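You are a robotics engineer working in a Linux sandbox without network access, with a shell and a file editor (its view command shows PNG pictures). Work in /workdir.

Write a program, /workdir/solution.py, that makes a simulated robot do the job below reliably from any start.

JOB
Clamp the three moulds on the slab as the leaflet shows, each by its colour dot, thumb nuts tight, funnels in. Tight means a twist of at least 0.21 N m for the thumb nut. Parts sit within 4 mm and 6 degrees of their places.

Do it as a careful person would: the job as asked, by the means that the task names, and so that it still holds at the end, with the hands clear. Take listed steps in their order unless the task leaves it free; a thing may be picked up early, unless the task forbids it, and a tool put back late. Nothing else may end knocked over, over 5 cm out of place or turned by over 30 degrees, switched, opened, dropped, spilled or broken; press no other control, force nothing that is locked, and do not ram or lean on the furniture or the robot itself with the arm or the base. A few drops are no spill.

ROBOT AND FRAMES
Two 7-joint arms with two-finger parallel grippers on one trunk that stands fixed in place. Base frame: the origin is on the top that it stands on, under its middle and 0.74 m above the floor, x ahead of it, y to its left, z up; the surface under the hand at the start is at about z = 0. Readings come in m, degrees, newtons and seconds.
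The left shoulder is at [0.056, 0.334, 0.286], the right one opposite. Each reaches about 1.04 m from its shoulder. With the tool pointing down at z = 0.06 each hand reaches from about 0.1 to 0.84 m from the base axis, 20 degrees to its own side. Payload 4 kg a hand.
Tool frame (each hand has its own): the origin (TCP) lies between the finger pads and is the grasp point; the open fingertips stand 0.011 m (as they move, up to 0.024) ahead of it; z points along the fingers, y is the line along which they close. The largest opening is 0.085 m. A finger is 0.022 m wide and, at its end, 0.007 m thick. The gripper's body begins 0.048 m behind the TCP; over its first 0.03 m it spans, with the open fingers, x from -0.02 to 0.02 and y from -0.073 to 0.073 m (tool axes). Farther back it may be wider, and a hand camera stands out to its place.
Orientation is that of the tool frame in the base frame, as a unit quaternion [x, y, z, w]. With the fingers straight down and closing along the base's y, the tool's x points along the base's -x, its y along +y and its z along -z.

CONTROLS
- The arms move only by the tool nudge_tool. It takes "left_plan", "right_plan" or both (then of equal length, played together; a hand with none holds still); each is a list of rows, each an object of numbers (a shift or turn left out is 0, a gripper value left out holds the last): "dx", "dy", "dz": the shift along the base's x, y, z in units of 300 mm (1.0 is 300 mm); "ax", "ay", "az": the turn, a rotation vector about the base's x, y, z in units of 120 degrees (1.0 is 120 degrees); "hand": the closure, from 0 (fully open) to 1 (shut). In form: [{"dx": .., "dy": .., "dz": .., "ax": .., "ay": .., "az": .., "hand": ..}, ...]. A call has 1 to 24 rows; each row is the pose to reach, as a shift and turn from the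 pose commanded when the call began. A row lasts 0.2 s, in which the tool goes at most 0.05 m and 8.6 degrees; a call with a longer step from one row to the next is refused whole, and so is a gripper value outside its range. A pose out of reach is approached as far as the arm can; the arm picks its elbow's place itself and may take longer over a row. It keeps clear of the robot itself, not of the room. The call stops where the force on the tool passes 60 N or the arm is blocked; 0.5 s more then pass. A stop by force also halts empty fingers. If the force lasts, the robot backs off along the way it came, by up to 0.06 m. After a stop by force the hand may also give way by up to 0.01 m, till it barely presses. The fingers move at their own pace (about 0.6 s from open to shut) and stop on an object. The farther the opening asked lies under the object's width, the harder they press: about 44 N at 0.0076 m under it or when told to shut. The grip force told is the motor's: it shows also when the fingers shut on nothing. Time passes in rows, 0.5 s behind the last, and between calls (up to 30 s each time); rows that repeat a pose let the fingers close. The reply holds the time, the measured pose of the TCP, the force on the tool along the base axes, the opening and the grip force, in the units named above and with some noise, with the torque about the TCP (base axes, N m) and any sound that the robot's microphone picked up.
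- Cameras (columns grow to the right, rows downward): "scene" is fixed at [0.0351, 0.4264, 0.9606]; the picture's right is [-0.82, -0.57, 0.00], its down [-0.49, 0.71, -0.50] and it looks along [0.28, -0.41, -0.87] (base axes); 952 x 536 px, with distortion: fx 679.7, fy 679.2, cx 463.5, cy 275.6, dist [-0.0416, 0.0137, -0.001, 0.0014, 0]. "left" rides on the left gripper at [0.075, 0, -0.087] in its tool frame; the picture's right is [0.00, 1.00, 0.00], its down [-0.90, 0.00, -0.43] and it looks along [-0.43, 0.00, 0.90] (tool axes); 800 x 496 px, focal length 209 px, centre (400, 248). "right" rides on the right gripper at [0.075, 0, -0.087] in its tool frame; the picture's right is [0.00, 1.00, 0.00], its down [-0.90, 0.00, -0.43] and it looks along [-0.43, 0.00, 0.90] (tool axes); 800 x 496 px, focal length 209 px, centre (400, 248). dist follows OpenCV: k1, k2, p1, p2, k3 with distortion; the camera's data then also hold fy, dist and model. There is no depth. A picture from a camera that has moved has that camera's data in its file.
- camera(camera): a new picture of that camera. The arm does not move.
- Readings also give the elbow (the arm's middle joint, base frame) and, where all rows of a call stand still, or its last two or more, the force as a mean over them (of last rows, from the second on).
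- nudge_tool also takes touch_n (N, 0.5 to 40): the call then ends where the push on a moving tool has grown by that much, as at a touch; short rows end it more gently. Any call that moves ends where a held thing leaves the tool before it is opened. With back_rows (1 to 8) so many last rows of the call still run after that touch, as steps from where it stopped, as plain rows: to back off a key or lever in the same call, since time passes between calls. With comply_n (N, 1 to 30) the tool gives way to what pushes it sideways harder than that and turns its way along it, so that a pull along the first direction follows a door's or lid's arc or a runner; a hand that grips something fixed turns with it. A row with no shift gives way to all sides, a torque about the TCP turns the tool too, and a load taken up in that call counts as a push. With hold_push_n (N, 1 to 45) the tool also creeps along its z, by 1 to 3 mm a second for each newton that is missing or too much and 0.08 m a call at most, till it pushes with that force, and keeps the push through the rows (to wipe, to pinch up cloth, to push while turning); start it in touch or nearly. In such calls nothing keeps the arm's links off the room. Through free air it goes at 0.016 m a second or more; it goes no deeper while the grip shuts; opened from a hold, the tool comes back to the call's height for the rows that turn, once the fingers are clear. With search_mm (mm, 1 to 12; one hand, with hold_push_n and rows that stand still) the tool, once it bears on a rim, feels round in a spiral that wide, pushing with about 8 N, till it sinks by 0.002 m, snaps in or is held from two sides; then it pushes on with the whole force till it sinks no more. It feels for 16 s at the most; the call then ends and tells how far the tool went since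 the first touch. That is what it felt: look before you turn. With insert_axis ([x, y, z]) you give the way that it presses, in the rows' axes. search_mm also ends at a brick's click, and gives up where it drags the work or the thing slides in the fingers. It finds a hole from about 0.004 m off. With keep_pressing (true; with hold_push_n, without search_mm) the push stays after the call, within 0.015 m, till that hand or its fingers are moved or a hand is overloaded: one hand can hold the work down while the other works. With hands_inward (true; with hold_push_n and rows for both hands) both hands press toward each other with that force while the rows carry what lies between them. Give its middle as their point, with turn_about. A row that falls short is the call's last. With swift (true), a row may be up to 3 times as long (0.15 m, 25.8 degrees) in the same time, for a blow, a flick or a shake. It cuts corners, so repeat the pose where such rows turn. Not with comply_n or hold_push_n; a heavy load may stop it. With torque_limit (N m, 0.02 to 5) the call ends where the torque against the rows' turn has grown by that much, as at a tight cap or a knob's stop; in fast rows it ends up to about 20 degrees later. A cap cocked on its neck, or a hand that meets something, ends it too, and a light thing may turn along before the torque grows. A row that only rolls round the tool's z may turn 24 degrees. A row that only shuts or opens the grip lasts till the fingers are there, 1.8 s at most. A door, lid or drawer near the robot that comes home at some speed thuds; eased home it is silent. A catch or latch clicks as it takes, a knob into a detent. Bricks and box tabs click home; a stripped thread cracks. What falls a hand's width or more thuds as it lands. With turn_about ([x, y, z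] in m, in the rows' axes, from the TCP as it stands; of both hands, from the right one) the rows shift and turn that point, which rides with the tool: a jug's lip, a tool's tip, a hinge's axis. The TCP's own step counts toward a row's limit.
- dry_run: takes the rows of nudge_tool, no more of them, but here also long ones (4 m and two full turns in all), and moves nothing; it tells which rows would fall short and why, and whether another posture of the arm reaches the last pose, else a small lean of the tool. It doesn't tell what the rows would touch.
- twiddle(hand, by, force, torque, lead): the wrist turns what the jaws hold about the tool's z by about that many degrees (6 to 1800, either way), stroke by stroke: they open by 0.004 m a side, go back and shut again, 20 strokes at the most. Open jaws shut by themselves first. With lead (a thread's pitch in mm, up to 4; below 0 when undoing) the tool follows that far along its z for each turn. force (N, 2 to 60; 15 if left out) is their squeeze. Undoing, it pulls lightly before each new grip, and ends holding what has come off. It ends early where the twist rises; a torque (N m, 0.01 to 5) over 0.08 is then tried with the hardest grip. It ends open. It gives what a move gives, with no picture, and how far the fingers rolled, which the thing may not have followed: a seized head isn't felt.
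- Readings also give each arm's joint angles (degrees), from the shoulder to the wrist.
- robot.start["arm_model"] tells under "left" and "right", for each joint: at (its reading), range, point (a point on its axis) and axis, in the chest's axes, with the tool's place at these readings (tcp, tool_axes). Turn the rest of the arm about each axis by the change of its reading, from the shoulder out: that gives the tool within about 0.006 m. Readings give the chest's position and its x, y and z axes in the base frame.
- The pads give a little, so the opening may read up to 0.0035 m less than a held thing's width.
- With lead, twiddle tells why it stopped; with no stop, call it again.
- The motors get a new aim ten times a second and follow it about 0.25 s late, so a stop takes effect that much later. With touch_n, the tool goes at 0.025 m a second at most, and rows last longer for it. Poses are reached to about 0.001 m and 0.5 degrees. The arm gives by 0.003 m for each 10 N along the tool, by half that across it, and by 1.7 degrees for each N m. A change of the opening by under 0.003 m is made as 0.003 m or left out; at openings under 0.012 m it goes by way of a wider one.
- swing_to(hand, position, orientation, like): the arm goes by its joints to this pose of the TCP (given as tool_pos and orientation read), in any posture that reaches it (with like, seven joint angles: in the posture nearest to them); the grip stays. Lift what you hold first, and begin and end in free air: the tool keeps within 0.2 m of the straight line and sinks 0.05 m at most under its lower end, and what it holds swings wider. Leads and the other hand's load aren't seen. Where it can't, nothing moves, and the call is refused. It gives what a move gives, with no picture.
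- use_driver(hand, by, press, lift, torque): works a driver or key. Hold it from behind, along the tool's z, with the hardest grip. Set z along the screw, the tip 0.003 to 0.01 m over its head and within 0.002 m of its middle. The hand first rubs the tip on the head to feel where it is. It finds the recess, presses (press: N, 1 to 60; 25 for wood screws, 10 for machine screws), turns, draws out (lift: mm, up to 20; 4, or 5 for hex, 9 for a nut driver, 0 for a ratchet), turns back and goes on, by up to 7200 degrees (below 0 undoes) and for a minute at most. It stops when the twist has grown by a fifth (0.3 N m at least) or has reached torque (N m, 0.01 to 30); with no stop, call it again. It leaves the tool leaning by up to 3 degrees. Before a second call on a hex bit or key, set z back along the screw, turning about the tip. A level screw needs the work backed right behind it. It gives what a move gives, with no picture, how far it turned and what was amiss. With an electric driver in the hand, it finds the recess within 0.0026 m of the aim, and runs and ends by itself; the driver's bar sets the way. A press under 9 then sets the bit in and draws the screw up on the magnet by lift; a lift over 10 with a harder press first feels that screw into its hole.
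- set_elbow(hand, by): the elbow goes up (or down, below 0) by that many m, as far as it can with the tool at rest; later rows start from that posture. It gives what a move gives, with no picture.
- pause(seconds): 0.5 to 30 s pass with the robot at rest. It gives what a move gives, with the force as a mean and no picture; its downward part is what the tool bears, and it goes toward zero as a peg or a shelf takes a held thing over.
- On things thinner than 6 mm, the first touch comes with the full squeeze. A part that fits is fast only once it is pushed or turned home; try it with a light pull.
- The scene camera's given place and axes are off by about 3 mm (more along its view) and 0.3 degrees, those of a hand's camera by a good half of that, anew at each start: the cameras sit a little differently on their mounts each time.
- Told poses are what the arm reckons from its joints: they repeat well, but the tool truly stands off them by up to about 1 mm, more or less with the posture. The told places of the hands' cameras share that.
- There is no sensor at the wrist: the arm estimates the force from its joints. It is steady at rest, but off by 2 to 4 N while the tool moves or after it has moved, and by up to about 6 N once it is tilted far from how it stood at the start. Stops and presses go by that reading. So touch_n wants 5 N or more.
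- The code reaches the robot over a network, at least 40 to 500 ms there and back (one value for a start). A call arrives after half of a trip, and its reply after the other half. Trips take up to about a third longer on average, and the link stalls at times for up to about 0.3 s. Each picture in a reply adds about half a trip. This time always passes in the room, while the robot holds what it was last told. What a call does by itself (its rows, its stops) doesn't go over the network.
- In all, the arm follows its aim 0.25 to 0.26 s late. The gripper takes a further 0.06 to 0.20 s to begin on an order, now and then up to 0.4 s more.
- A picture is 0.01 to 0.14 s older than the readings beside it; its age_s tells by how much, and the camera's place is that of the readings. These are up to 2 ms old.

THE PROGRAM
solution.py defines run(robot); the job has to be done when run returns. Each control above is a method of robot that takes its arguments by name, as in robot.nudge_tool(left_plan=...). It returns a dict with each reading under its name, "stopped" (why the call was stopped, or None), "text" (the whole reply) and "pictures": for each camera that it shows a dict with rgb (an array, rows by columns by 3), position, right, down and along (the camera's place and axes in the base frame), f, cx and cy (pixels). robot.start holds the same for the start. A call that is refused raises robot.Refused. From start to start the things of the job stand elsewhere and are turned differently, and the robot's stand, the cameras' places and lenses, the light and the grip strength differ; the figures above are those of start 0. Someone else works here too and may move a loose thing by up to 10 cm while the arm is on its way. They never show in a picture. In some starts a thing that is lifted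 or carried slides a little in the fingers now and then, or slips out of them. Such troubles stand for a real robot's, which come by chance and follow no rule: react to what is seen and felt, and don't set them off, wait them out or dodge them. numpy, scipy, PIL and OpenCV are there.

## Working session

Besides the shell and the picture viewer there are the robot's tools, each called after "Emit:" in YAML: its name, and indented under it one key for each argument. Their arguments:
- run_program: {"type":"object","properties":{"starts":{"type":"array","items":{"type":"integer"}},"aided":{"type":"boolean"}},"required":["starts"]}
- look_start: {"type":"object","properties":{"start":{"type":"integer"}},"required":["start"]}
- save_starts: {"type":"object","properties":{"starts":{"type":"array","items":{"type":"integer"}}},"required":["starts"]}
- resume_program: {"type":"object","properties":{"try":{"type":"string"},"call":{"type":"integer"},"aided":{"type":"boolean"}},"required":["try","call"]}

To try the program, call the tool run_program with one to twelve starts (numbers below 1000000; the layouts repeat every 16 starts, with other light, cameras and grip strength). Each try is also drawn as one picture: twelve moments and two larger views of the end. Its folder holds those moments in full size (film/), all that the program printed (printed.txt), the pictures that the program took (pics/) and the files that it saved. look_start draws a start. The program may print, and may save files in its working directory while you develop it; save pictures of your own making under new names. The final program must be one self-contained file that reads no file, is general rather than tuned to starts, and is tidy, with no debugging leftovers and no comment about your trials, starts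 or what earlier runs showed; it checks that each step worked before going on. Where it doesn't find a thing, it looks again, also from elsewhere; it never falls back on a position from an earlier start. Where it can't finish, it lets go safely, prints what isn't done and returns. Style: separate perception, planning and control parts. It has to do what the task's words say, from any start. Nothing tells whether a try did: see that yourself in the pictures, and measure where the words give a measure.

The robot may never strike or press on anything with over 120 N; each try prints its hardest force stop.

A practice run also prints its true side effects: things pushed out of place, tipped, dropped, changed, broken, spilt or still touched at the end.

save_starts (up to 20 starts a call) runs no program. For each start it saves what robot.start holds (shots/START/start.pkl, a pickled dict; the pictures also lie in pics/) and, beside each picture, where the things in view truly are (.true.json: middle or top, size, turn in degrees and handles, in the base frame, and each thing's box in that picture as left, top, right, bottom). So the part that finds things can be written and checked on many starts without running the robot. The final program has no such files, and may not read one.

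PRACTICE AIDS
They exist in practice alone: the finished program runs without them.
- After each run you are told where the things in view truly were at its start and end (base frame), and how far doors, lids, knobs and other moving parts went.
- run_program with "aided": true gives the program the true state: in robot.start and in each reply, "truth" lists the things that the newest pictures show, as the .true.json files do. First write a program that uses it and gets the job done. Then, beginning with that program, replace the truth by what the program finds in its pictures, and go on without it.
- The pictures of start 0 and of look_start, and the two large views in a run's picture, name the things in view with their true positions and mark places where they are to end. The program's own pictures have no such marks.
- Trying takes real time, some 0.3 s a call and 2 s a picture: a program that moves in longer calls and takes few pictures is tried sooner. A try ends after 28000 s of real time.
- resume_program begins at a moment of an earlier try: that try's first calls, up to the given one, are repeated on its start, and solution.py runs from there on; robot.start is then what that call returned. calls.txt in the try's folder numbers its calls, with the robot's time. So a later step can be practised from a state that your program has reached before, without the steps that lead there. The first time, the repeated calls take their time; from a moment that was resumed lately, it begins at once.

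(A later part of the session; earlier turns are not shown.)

```bash
cd /workdir; cat src/50_control.py src/60_skills.py
```

```text
# ============================================================================
# Control: the arms' moves, grips and pictures
# ============================================================================

class Trouble(Exception):
    """A step did not go as planned."""


class Moved(Trouble):
    """The bench is no longer as it was last surveyed."""


class Link:
    """Passes calls to the robot and keeps its latest readings."""

    def __init__(self, robot):
        self.robot, self.readings = robot, robot.start

    def call(self, control, **arguments):
        try:
            reply = getattr(self.robot, control)(**arguments)
        except self.robot.Refused as refusal:
            raise Trouble(f"{control} was refused: {refusal}") from refusal
        if "left_tool_pos" in reply:
            self.readings = reply
        if "left the tool" in (reply.get("stopped") or ""):
            raise Trouble("the part slipped out of the fingers")
        return reply


class Arm:
    """One arm with its gripper and its camera."""

    def __init__(self, link, side):
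        self.link, self.side = link, side
        start = link.robot.start
        self.chain = Chain(start["arm_model"][side], np.array(start["chest position"]))
        self.other = self.mount_error = None
        self.bias = np.zeros(3)  # of the tool's reading against the camera's told place

    def reading(self, name):
        return self.link.readings[f"{self.side}_{name}"]

    @property
    def pose(self):
        return pose(self.reading("tool_pos") + self.bias, Rotation.from_quat(self.reading("orientation")).as_matrix())

    @property
    def joints(self):
        return np.radians(self.reading("joint angles"))

    @property
    def opening(self):
        return float(self.reading("finger_gap"))

    @staticmethod
    def row(offset=(0, 0, 0), rotation=(0, 0, 0), closure=None):
        values = np.r_[np.array(offset) / 0.3, np.array(rotation) / 120]
        row = dict(zip(("dx", "dy", "dz", "ax", "ay", "az"), map(float, values)))
        return row if closure is None else {**row, "hand": float(closure)}

    def play(self, rows, **options):
        return self.link.call("nudge_tool", **{f"{self.side}_plan": rows}, **options)

    def nudge(self, offset=(0, 0, 0), rotation=(0, 0, 0), step=0.035, **options):
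        """Shift and turn the tool; returns why it stopped early, or None."""
        offset, rotation = np.array(offset, float), np.array(rotation, float)
        count = int(max(np.linalg.norm(offset) / step, np.linalg.norm(rotation) / 7)) + 1
        calls = (count - 1) // 24 + 1
        shares = np.arange(1, -(-count // calls) + 1) / -(-count // calls) / calls
        for _ in range(calls):
            reply = self.play([self.row(share * offset, share * rotation) for share in shares], **options)
            if reply["stopped"]:
                return reply["stopped"]
        return None

    def move(self, target, step=0.035):
        """Go straight to a pose through free air."""
        self.check_arrival(target, self.nudge(*difference(self.pose, target), step), 0.005)

    def check_arrival(self, target, stopped, tolerance):
        if stopped:
            raise Moved(f"the {self.side} arm met something ({stopped})")
        offset, rotation = difference(self.pose, target)
        if np.linalg.norm(offset) > tolerance or np.linalg.norm(rotation) > 400 * tolerance:
            raise Trouble(f"the {self.side} hand did not get there")

    def swing(self, joints):
        """Go by the joints to a posture, in stages short enough to keep near the straight line."""
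        start, end = self.joints, joints
        way = self.chain.forward(np.linspace(start, end, 21))[2][:, :3, 3]
        bow = np.linalg.norm(way - np.linspace(way[0], way[-1], 21), axis=1).max()
        if bow > 0.12 or way[:, 2].min() < min(way[0, 2], way[-1, 2]) - 0.025:
            self.swing((start + end) / 2)
            self.swing(end)
            return
        target = self.chain.tool_at(end)
        reply = self.link.call("swing_to", hand=self.side, position=target[:3, 3].tolist(), like=np.degrees(end).tolist(),
                               orientation=Rotation.from_matrix(target[:3, :3]).as_quat().tolist())
        self.check_arrival(target, reply["stopped"], 0.01)

    def align(self, target, tolerance=0.0003):
        """Take out the small error that a move leaves."""
        for _ in range(3):
            offset, rotation = difference(self.pose, target)
            if np.linalg.norm(offset) < tolerance and np.linalg.norm(rotation) < 0.25:
                return
            self.nudge(offset, rotation)

    def creep(self, point, step, force=8):
        """Go straight to a point, or until the hand meets something; returns whether it did."""
        return bool(self.nudge(point - self.pose[:3, 3], step=step, touch_n=force))

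    def lower(self, height, step):
        """Go straight down to a height, or until the hand meets something; returns whether it did."""
        return self.creep(np.r_[self.pose[:2, 3], height], step)

    def feel_in(self):
        """Let the held part bear lightly on a rim and feel round; returns whether it went in."""
        height = self.pose[2, 3]
        reply = self.play([self.row()] * 2, hold_push_n=8, search_mm=3, insert_axis=[0, 0, -1])
        return "it sank" in (reply["stopped"] or "") or height - self.pose[2, 3] > 0.0015

    def twiddle(self, degrees, torque):
        """Turn the nut between the jaws; returns whether its twist reached the torque, and how far it went down."""
        reply = self.link.call("twiddle", hand=self.side, by=degrees, force=15, torque=torque, lead=1000 * LEAD)
        LOG("twiddle", reply.get("fingers rolled"), self.opening, P6(self.pose))
        return "torque asked for" in (reply["stopped"] or ""), reply.get("fingers rolled", 0) / 360 * LEAD

    def settle(self):
        self.link.call("pause", seconds=1.0)

    def set_opening(self, opening):
        if abs(opening - self.opening) > 0.001:
            self.play([self.row(closure=np.clip(1 - opening / FULL_OPENING, 0, 1))] * 2)

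    def look(self):
        """A view from the hand's camera."""
        picture = self.link.call("camera", camera=self.side)["pictures"][self.side]
        axes = np.column_stack([picture[name] for name in ("right", "down", "along")])
        place = pose(picture["position"], Rotation.from_matrix(axes).as_matrix())
        tool = place @ inverse(CAMERA_MOUNT)
        self.bias = tool[:3, 3] - self.reading("tool_pos")
        blockers = [solid.moved(tool) for solid in hand_solids(self.opening)] + self.chain.blockers(self.joints)[:-1]
        blockers += self.other.chain.blockers(self.other.joints) + [Solid(s.place, s.half + 0.004, s.is_round) for s in TRUNK]
        return View(picture, place if self.mount_error is None else place @ self.mount_error, tool, blockers)


# ============================================================================
# Control: getting about and looking round
# ============================================================================

SURVEY_HEIGHT = 0.33
SURVEY_SPOTS = ((0.28, 0.12), (0.56, 0.13), (0.53, 0.48), (0.27, 0.6))  # for the left hand; it parks at the last
OTHER_SPOTS = ((0.36, 0.04), (0.66, 0.05), (0.68, 0.32), (0.38, 0.36), (0.27, 0.6))
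WIDE_LOOKS, CLOSE_LOOKS = ((0.17, 0.04), (0.17, 0.12), (0.27, 0.04)), ((0.11, 0.07), (0.17, 0.1), (0.17, 0), (0.27, 0))
SURE_MERIT = 1.1


class Scout:
    """Moves the arms through free air and keeps the bench up to date with their cameras."""

    def __init__(self, robot):
        link = Link(robot)
        self.arms = {side: Arm(link, side) for side in ("left", "right")}
        self.arms["left"].other, self.arms["right"].other = self.arms["right"], self.arms["left"]
        self.bench, self.parks, self.surveys = Bench(), {}, 0
        self.working, self.held, self.in_hand = self.arms["left"], None, None

    def space(self, arm):
        things = [thing for thing in self.bench.things if thing is not self.held]
        return Space(arm.chain, things, self.bench.clutter, arm.other.chain, arm.other.joints)

    def travel(self, arm, joints):
        """Bring the arm, with what it holds, to a posture: straight if that ends near it, else by swings."""
        space, target, balls = self.space(arm), arm.chain.tool_at(joints), hand_balls(arm.opening)
        if self.held:
            balls = np.vstack([balls, load_balls(self.held.kind, self.in_hand)])
        end, room = space.glide(arm.joints[None], arm.pose, target, balls)
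        needed = min(0.02, space.room(np.array([arm.joints, joints]), balls).min() - 0.002)
        if room[0] > max(needed, 0) and np.abs(end[0] - joints).max() < 0.15:
            arm.move(target)
            return
        route = space.route(arm.joints, joints, balls)
        if route is None:
            raise Trouble(f"the {arm.side} arm has no free way")
        for stop in route:
            arm.swing(stop)

    def visit(self, arm, *targets):
        """Go to the handiest of some poses and open the empty hand there; returns whether one could be reached."""
        space, balls, options = self.space(arm), hand_balls(FULL_OPENING), []
        for target in targets:
            joints, costs = space.stances(target, balls)
            options += zip(costs + np.abs(joints - arm.joints).max(1, initial=0) / 3, joints)
        for _, joints in sorted(options, key=lambda option: option[0])[:9:3]:
            try:
                self.travel(arm, joints)
                arm.set_opening(FULL_OPENING)
                return True
            except Moved:
                self.withdraw(arm)
                break
            except Trouble as trouble:
                LOG("visit", trouble)
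                continue
        return False

    def withdraw(self, arm):
        """Back the hand away from the parts, straight up if there is room for that."""
        rise, space = min(0.15 - arm.pose[2, 3], 0.1), self.space(arm)
        ways = [share * rise * way for share in (1, 0.4) for way in (Z, -arm.pose[:3, 2])] if rise > 0.01 else []
        for way in ways:
            end, valid = arm.chain.follow(arm.joints[None], pose(way) @ arm.pose, 8)
            if valid[0] and space.room(np.linspace(arm.joints, end[0], 5)[2:], hand_balls(arm.opening)).min() > -0.003:
                arm.creep(arm.pose[:3, 3] + way, 0.005, 15)
                return

    def park(self, arm):
        if arm.side in self.parks and np.abs(arm.joints - self.parks[arm.side]).max() > 0.2:
            self.travel(arm, self.parks[arm.side])

    def take_arm(self, side):
        """The arm, with its camera calibrated and the other arm out of its way."""
        arm = self.arms[side]
        self.park(arm.other)
        self.working = arm
        if arm.mount_error is None and self.bench.one("slab"):
            self.calibrate(arm)
        return arm

    def calibrate(self, arm):
        """Find how the hand's camera sits by looking at the slab with the hand turned three ways."""
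        slab, space, balls = self.bench.one("slab"), self.space(arm), hand_balls(arm.opening)
        outward, plans = unit((slab.middle - arm.chain.shoulder) * [1, 1, 0]), []
        for height, reach in itertools.product((0.14, 0.2, 0.27), (0, 0.08, -0.08, 0.16)):
            for place in turns_of(pose(slab.pose[:3, 3] + reach * outward + height * Z) @ turn(Z, yaw_of(slab.pose)), 8):
                joints, costs = space.stances(place @ DOWN, balls)
                for sense in (1, -1) if len(joints) else ():
                    room = space.glide(joints, place @ DOWN, place @ turn(Z, sense * 170) @ DOWN, balls)[1]
                    plans += [(cost + np.abs(start - arm.joints).max() / 3, start, sense)
                              for start, cost, free in zip(joints, costs, room) if free > 0.02]
            if plans:
                break
        else:
            arm.mount_error = np.eye(4)
            return
        _, start, sense = min(plans, key=lambda plan: plan[0])
        self.travel(arm, start)
        views = [arm.look()]
        for _ in range(2):
            arm.move(pose(arm.pose[:3, 3]) @ turn(Z, sense * 85) @ pose(rotation=arm.pose[:3, :3]))
            views.append(arm.look())
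        result = estimate_mount(views, slab, self.bench.near(slab.middle, 0.3, slab))
        LOG("mount", arm.side, result and P6(result[0]), result and P6(result[1]))
        if result is None and self.surveys < 2:
            raise Moved("the slab is not where it was")
        arm.mount_error = result[0] if result else np.eye(4)
        self.bench.move_slab(result[1] if result else slab.pose)

    def survey(self):
        """Views of the whole table from both hands, which end parked; every second survey is from other places."""
        views, spots = [], OTHER_SPOTS if self.surveys % 2 else SURVEY_SPOTS
        for arm in self.arms.values() if not self.surveys else ():
            arm.move(shift(z=max(SURVEY_HEIGHT - arm.pose[2, 3], 0)) @ arm.pose)
        self.surveys += 1
        for arm in sorted(self.arms.values(), key=lambda arm: abs(arm.pose[1, 3])):
            sign = 1 if arm.side == "left" else -1
            for x, y in spots:
                if self.visit(arm, shift(x, sign * y, SURVEY_HEIGHT) @ turn(Z, sign * 90) @ DOWN):
                    views.append(arm.look())
            self.parks.setdefault(arm.side, arm.joints)
            self.park(arm)
        return views

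    def take_stock(self):
        """Survey the table and bring the bench up to date; returns the views."""
        views = self.survey()
        self.bench.recheck(views)
        self.bench.find_missing(views)
        self.bench.map_clutter(views)
        LOG("stock: missing", self.bench.missing(), self.bench.dots)
        return views

    def look_round(self, point, looks, bearings=(0, 120, 240)):
        """Views of a point from several sides; looks are pairs of the hand's height and its distance, the best first."""
        views, fixed = [], self.working
        for arm in sorted(self.arms.values(), key=lambda arm: np.linalg.norm(arm.chain.shoulder - point) - 0.15 * (arm is fixed)):
            self.take_arm(arm.side)
            for bearing in sorted(bearings, key=lambda bearing: (bearing - yaw_of(arm.pose @ DOWN) + 60) % 360):
                for height, back in looks:
                    place = shift(*point[:2], max(height, point[2] + 0.08))
                    if self.visit(arm, *(place @ turn(Z, bearing + aside) @ shift(x=-back) @ DOWN for aside in (0, 30, -30))):
                        views.append(arm.look())
                        break
            if len(views) >= min(len(bearings), 2):
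                break
        return views

    def search(self, kind, colour):
        """Look for a missing part about where it was last seen, and failing that all over the table."""
        point = self.bench.last_seen.pop((kind, colour), None)
        if (kind, colour) not in self.bench.missing():
            return
< truncated lines 305-306 >
...oint, 0.32), kind, colour):
                return
        views = self.take_stock()
        if (kind, colour) in self.bench.missing() and kind in GRIPS:
            self.follow_up(views, WORK_AREA, kind, colour)

    def follow_up(self, views, area, kind, colour):
        """Take a close look at whatever may be the part in these views; returns whether it was found."""
        guesses = FallenFinder(views, area, self.bench.things, kind, colour).guesses() if views else []
        LOG("guesses", [(round(m, 2), t.middle.round(3), round(tilt_of(t.pose))) for m, t in guesses])
        for _, guess in [guess for guess in guesses if self.bench.clutter.is_over_table(guess[1].middle[None])][:3]:
            facing = np.degrees(np.arctan2(guess.pose[1, 2], guess.pose[0, 2]))
            close = self.look_round(guess.middle, CLOSE_LOOKS, facing + np.array([0, 120, 240]))
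            area = area_about(guess.middle, 0.07 + SHAPES[kind].size[0] / 2)
            for merit, thing in FallenFinder(close, area, self.bench.things, kind, colour).guesses()[:1] if close else ():
                LOG("close look", thing.name, round(merit, 2), thing.middle.round(3), round(tilt_of(thing.pose)))
                for view in close: DRAW(view, self.bench.things + [thing], "search")
                if merit > SURE_MERIT:
                    self.bench.add(thing)
                    return True
        return False


# ============================================================================
# Control: taking parts and seating them
# ============================================================================

NUT_TORQUE = 0.32
SEATED = 0.0035


class Fitter(Scout):
    """Carries out transfers, and makes good what goes wrong in them."""

    transfer = None

    def planner(self, thing):
        chains, postures = ({side: getattr(arm, name) for side, arm in self.arms.items()} for name in ("chain", "joints"))
        return Planner(self.bench, chains, self.parks, postures, thing)

    def plan(self, things, seat):
        """One of the things and a transfer for it: to the seat if there is one, else to a stop on the way."""
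        for way, planner in itertools.product((Planner.direct, Planner.relay), map(self.planner, things)):
            if transfer := way(planner, seat):
                return planner.thing, transfer
        raise Trouble(f"there is no way to move the {things[0].name}")

    def carry_out(self, thing, transfer):
        LOG("=== transfer", thing.name, transfer.side, round(transfer.cost, 1), transfer.seat.anchor is not None, "lean %.0f %.0f" % (angle(transfer.pick.tool[:3, 2], -Z), angle(transfer.put.tool[:3, 2], -Z)))
        arm, self.transfer = self.take_arm(transfer.side), transfer
        thing.shunned += ((transfer.side, transfer.grasp.tool),)
        to_screw = thing.kind == "nut" and transfer.seat.anchor
        self.reach(arm, thing)
        if to_screw and transfer.seat.bears(thing):
            self.tighten(arm, thing)
        else:
            self.lift(arm, thing)
            self.travel(arm, transfer.put.joints)
            (self.screw_on if to_screw else self.put)(arm)
        arm.set_opening(transfer.put.opening)
        thing.pose, self.held = transfer.seat.pose(transfer.place), None
        arm.nudge(transfer.put.way, step=0.02)
        if transfer.seat.anchor and transfer.seat.anchor.kind != "holder":
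            self.check_seated(thing, arm.look())
        elif not self.bench.check_loose(arm.look(), thing, True):
            self.bench.lose(thing)
        thing.shunned = ()

    def reach(self, arm, thing):
        """Bring the open fingers round a part."""
        stance, grasp = self.transfer.pick, self.transfer.grasp
        back = pose(0.04 * unit(stance.way))
        arm.set_opening(stance.opening)
        self.travel(arm, stance.joints)
        for _ in range(2):
            view = arm.look()
            shown = self.bench.review(view, thing)
            DRAW(view, self.bench.things, "pick")
            goal = self.keeping_spin(thing, thing.pose, stance.tool @ inverse(grasp.tool)) @ grasp.tool
            offset, rotation = difference(stance.tool, goal)
            LOG("pick", thing.name, shown, D(offset, rotation))
            if not shown or np.linalg.norm(offset) > 0.012 or np.linalg.norm(rotation) > 12:
                raise Trouble(f"the {thing.name} is not where it was")
            arm.move(back @ goal)
        arm.align(back @ goal)
        if arm.creep(goal[:3, 3] + 0.003 * unit(stance.way), 0.004) or arm.creep(goal[:3, 3], 0.0015):
            raise Trouble(f"the fingers met something at the {thing.name}")
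        arm.align(goal, 0.0005)

    def lift(self, arm, thing):
        """Grip the part between the fingers and take it from its place."""
        stance, grasp, goal = self.transfer.pick, self.transfer.grasp, arm.pose
        arm.set_opening(0.0)
        LOG("gripped", arm.opening, grasp.width, arm.reading("gripper_force"), arm.reading("contact_force"))
        if not self.grips(arm, thing):
            arm.set_opening(stance.opening)
            self.bench.lose(thing)
            raise Trouble(f"the {thing.name} did not come between the fingers")
        self.held, self.in_hand = thing, inverse(grasp.tool)
        if arm.creep(goal[:3, 3] + 0.012 * unit(stance.way), 0.004, 15):
            arm.creep(goal[:3, 3], 0.002)
            arm.set_opening(stance.opening)
            self.held = None
            raise Trouble(f"the {thing.name} is stuck")
        arm.move(pose(stance.way) @ goal, 0.02)
        self.check_hold(arm, arm.look())

    def grips(self, arm, thing):
        """Whether the fingers stand as far apart as they should with the part between them."""
        least, most = {"nut": (-0.003, 0.0025), "funnel": (-0.003, 0.001)}.get(thing.kind, (-0.005, 0.002))
        return least < arm.opening - self.transfer.grasp.width < most

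    @staticmethod
    def keeping_spin(thing, place, former):
        """A round part's new pose, with no more turn about its axis than it had in a former one."""
        if thing.kind not in ROUND:
            return place
        hinge = np.cross(former[:3, 2], place[:3, 2]) + 1e-12
        return pose(place[:3, 3]) @ turn(hinge, angle(former[:3, 2], place[:3, 2])) @ pose(rotation=former[:3, :3])

    def check_hold(self, arm, view):
        """Make sure that the part is in the fingers and measure how it sits there."""
        thing, grasp = self.held, self.transfer.grasp
        if not self.grips(arm, thing):
            raise Trouble(f"the {thing.name} is not in the fingers")
        thing.pose, solids = view.tool @ self.in_hand, self.bench.near(view.tool[:3, 3], 0.1, thing)
        pressed = replace(thing)
        if thing.kind in SOFT:
            pressed.pressed = thing.shape.squeezed(np.abs(grasp.tool[:3, 1]).argmax(), arm.opening - 0.0005)
        fits = [fit_outline([view], pressed, solids, spread_of(2, 0.7, 2, 0.5, 2, 0.5), view.tool @ shift(z=0.015))]
        if fits[0].agreement < CLOSE_AGREEMENT:
            fits.append(fit_outline([view], pressed, solids, spread_of(5, 0.7, 5, 0.5, 8, 0.5), view.tool @ shift(z=0.015)))
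        fit = fits[-1] if fits[-1].agreement > fits[0].agreement + 0.1 else fits[0]
        LOG("in hand", P6(shift(z=-0.015) @ inverse(view.tool) @ fit.pose @ grasp.tool @ shift(z=0.015)), "agr %.2f" % fit.agreement, fit.points, len(fits), (fit.errors * [1e3, 1e3, 1e3, 57, 57, 57]).round(2))
        if thing.kind == "funnel" and fit.agreement < GOOD_AGREEMENT:
            raise Trouble("the funnel is askew in the fingers")
        if fit.agreement > 0.4:
            thing.pose, self.in_hand = fit.pose, inverse(view.tool) @ fit.pose

    def aim(self, arm):
        """The pose of the tool that puts the part in its seat, from a fresh view of both."""
        view, thing, seat = arm.look(), self.held, self.transfer.seat
        self.check_hold(arm, view)
        base = self.bench.sight(view, seat.anchor) if seat.anchor else np.eye(4)
        DRAW(view, self.bench.things, "aim")
        if base is None:
            raise Moved(f"the {seat.anchor.name} is not where it was")
        goal = self.keeping_spin(thing, base @ self.transfer.place, thing.pose) @ inverse(self.in_hand)
        if angle(goal[:3, 2], self.transfer.put.tool[:3, 2]) > 15:
            raise Trouble(f"the {thing.name} has turned in the fingers")
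        return goal

    def line_up(self, arm, height):
        """Bring the held part to a height above its seat; returns the tool's pose for the seat itself."""
        for _ in range(4):
            goal = self.aim(arm)
            above = shift(z=height) @ goal
            offset, rotation = difference(arm.pose, above)
            LOG("line up", D(offset, rotation))
            if np.linalg.norm(offset[:2]) > 0.004 or np.linalg.norm(rotation) > 2:
                arm.move(shift(z=max(-offset[2], 0)) @ above)
            if np.linalg.norm(offset) < 0.003 and np.linalg.norm(rotation) < 1.5:
                break
            if offset[2] < -0.003 and arm.creep(above[:3, 3], 0.005, 12):
                raise Trouble(f"the {self.held.name} met something on its way down")
            arm.move(above, 0.015)
        arm.align(above)
        return goal

    def slide_in(self, arm, goal):
        """Lower the part into its seat, feeling round where it catches; returns whether it got to the bottom."""
        bottom, depth = goal[2, 3], self.transfer.seat.depth
        slack = 0.006 if not depth else 0.003 if depth > PIN else 0.002
        for _ in range(4):
            for height, step in ((depth - 0.005, 0.001), (0.003, 0.002), (-0.002, 0.001)):
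                if max(bottom + height, bottom - 0.002) < arm.pose[2, 3] and arm.lower(bottom + max(height, -0.002), step):
                    break
            LOG("lowered", D(*difference(goal, arm.pose)), arm.reading("contact_force"))
            if arm.pose[2, 3] - bottom < slack:
                return True
            sank = depth and arm.feel_in()
            LOG("felt", D(*difference(goal, arm.pose)), arm.reading("contact_force"), sank)
            if not sank or arm.pose[2, 3] - bottom < 0.001:
                return arm.pose[2, 3] - bottom < slack
        return False

    def put(self, arm):
        clear = self.transfer.seat.depth + 0.005
        for _ in range(3):
            goal = self.line_up(arm, clear)
            if self.slide_in(arm, goal):
                return
            DRAW(arm.look(), self.bench.things, "stuck")
            arm.creep(np.r_[arm.pose[:2, 3], goal[2, 3] + clear + 0.003], 0.004, 20)
        raise Trouble(f"the {self.held.name} does not go in")

    def screw_on(self, arm):
        """Set the nut on its stud and turn it down until it is tight."""
        nut, depth = self.held, self.transfer.seat.depth
        for _ in range(3):
            bottom = self.line_up(arm, depth + 0.004)[2, 3]
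            arm.lower(bottom - 0.002, 0.001)
            LOG("nut touch", round(1e3 * (arm.pose[2, 3] - bottom), 1), arm.reading("contact_force"))
            is_on = arm.pose[2, 3] < bottom + depth - 0.0012 or arm.feel_in()
            if not is_on and arm.creep(arm.pose[:3, 3] + 0.007 * Z, 0.001, 7):  # the thread holds it after all
                is_on = arm.lower(bottom - 0.002, 0.001)
            if is_on:
                height = self.transfer.seat.pose(self.transfer.place)[2, 3] + THREAD
                nut.pose, self.held = shift(*(arm.pose @ self.in_hand)[:2, 3], height), None
                self.tighten(arm, nut)
                return
        raise Trouble("the nut does not find its stud")

    def tighten(self, arm, nut):
        """Turn a nut down its stud in bouts, between which the open fingers are set square round it again."""
        grasp, bottom = self.transfer.grasp, self.transfer.seat.pose(self.transfer.place)[2, 3]
        for bout in range(8):
            is_tight, sunk = arm.twiddle(1800 if bout else 30, NUT_TORQUE)
            if is_tight and bout:
                return
            nut.pose[2, 3] = max(nut.pose[2, 3] - sunk, bottom)
            arm.set_opening(max(arm.opening, grasp.width + 0.008))
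            square = pose(nut.pose[:3, 3] + grasp.tool[2, 3] * Z) @ turn(Z, yaw_of(arm.pose @ DOWN)) @ DOWN
            LOG("square", D(*difference(arm.pose, square)))
            arm.nudge(*difference(arm.pose, square), 0.002, touch_n=8)
        raise Trouble("the nut does not come tight")

    def check_seated(self, thing, view):
        """Make sure that a part sits in its place on the slab, with more looks from elsewhere if in doubt."""
        thing.fitted = True
        results = [self.bench.misfit(view, thing)]
        DRAW(view, self.bench.things, "after")
        if results[0][0] is None or results[0][0] > SEATED:
            for other in self.look_round(thing.middle, CLOSE_LOOKS, yaw_of(view.tool @ DOWN) + np.array([90, 200])):
                results.append(self.bench.misfit(other, thing))
                DRAW(other, self.bench.things, "after")
        results = sorted((result for result in results if result[0] is not None), key=lambda result: result[0])
        results = results or [(np.inf, thing.pose)]
        if results[(len(results) - 1) // 2][0] > SEATED:
            thing.fitted, thing.pose = False, results[0][1]
            if results[0][0] == np.inf:
                self.bench.lose(thing)
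            raise Trouble(f"the {thing.name} does not sit in its place")

    def check_funnels(self):
        """A last look at the funnels, the only parts that nothing holds down."""
        for view in self.look_round(self.bench.one("bar").middle, CLOSE_LOOKS, yaw_of(self.bench.one("bar").pose) + np.array([90])):
            for funnel in self.bench.all("funnel"):
                self.check_seated(funnel, view)

    def recover(self):
        """After a trouble: set down a part that is still held, give up one that is not, and draw the hand away."""
        arm, thing = self.working, self.held
        arm.settle()
        if thing:
            with suppress(Trouble):
                self.set_down(arm)
            LOG("DROPPED", thing.name, P6(arm.pose), arm.opening)
            thing.pose, self.held = arm.pose @ self.in_hand, None
            self.bench.lose(thing)
        self.withdraw(arm)

    def set_down(self, arm):
        """Leave what the hand still holds on bare table, or failing that on whatever is under it."""
        if arm.opening > 0.004:
            self.withdraw(arm)
            stance = self.planner(self.held).set_down(arm.side, Grasp(inverse(self.in_hand), arm.opening + 0.001, 0))
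            if stance:
                with suppress(Trouble):
                    self.travel(arm, stance.joints)
                arm.settle()
        if arm.opening > 0.004:
            ground = arm.pose[2, 3] - apply(arm.pose @ self.in_hand, self.held.shape.corners)[:, 2].min()
            if not arm.lower(ground + 0.008, 0.003):
                arm.lower(ground - 0.01, 0.001)
            arm.set_opening(arm.opening + 0.012)
```

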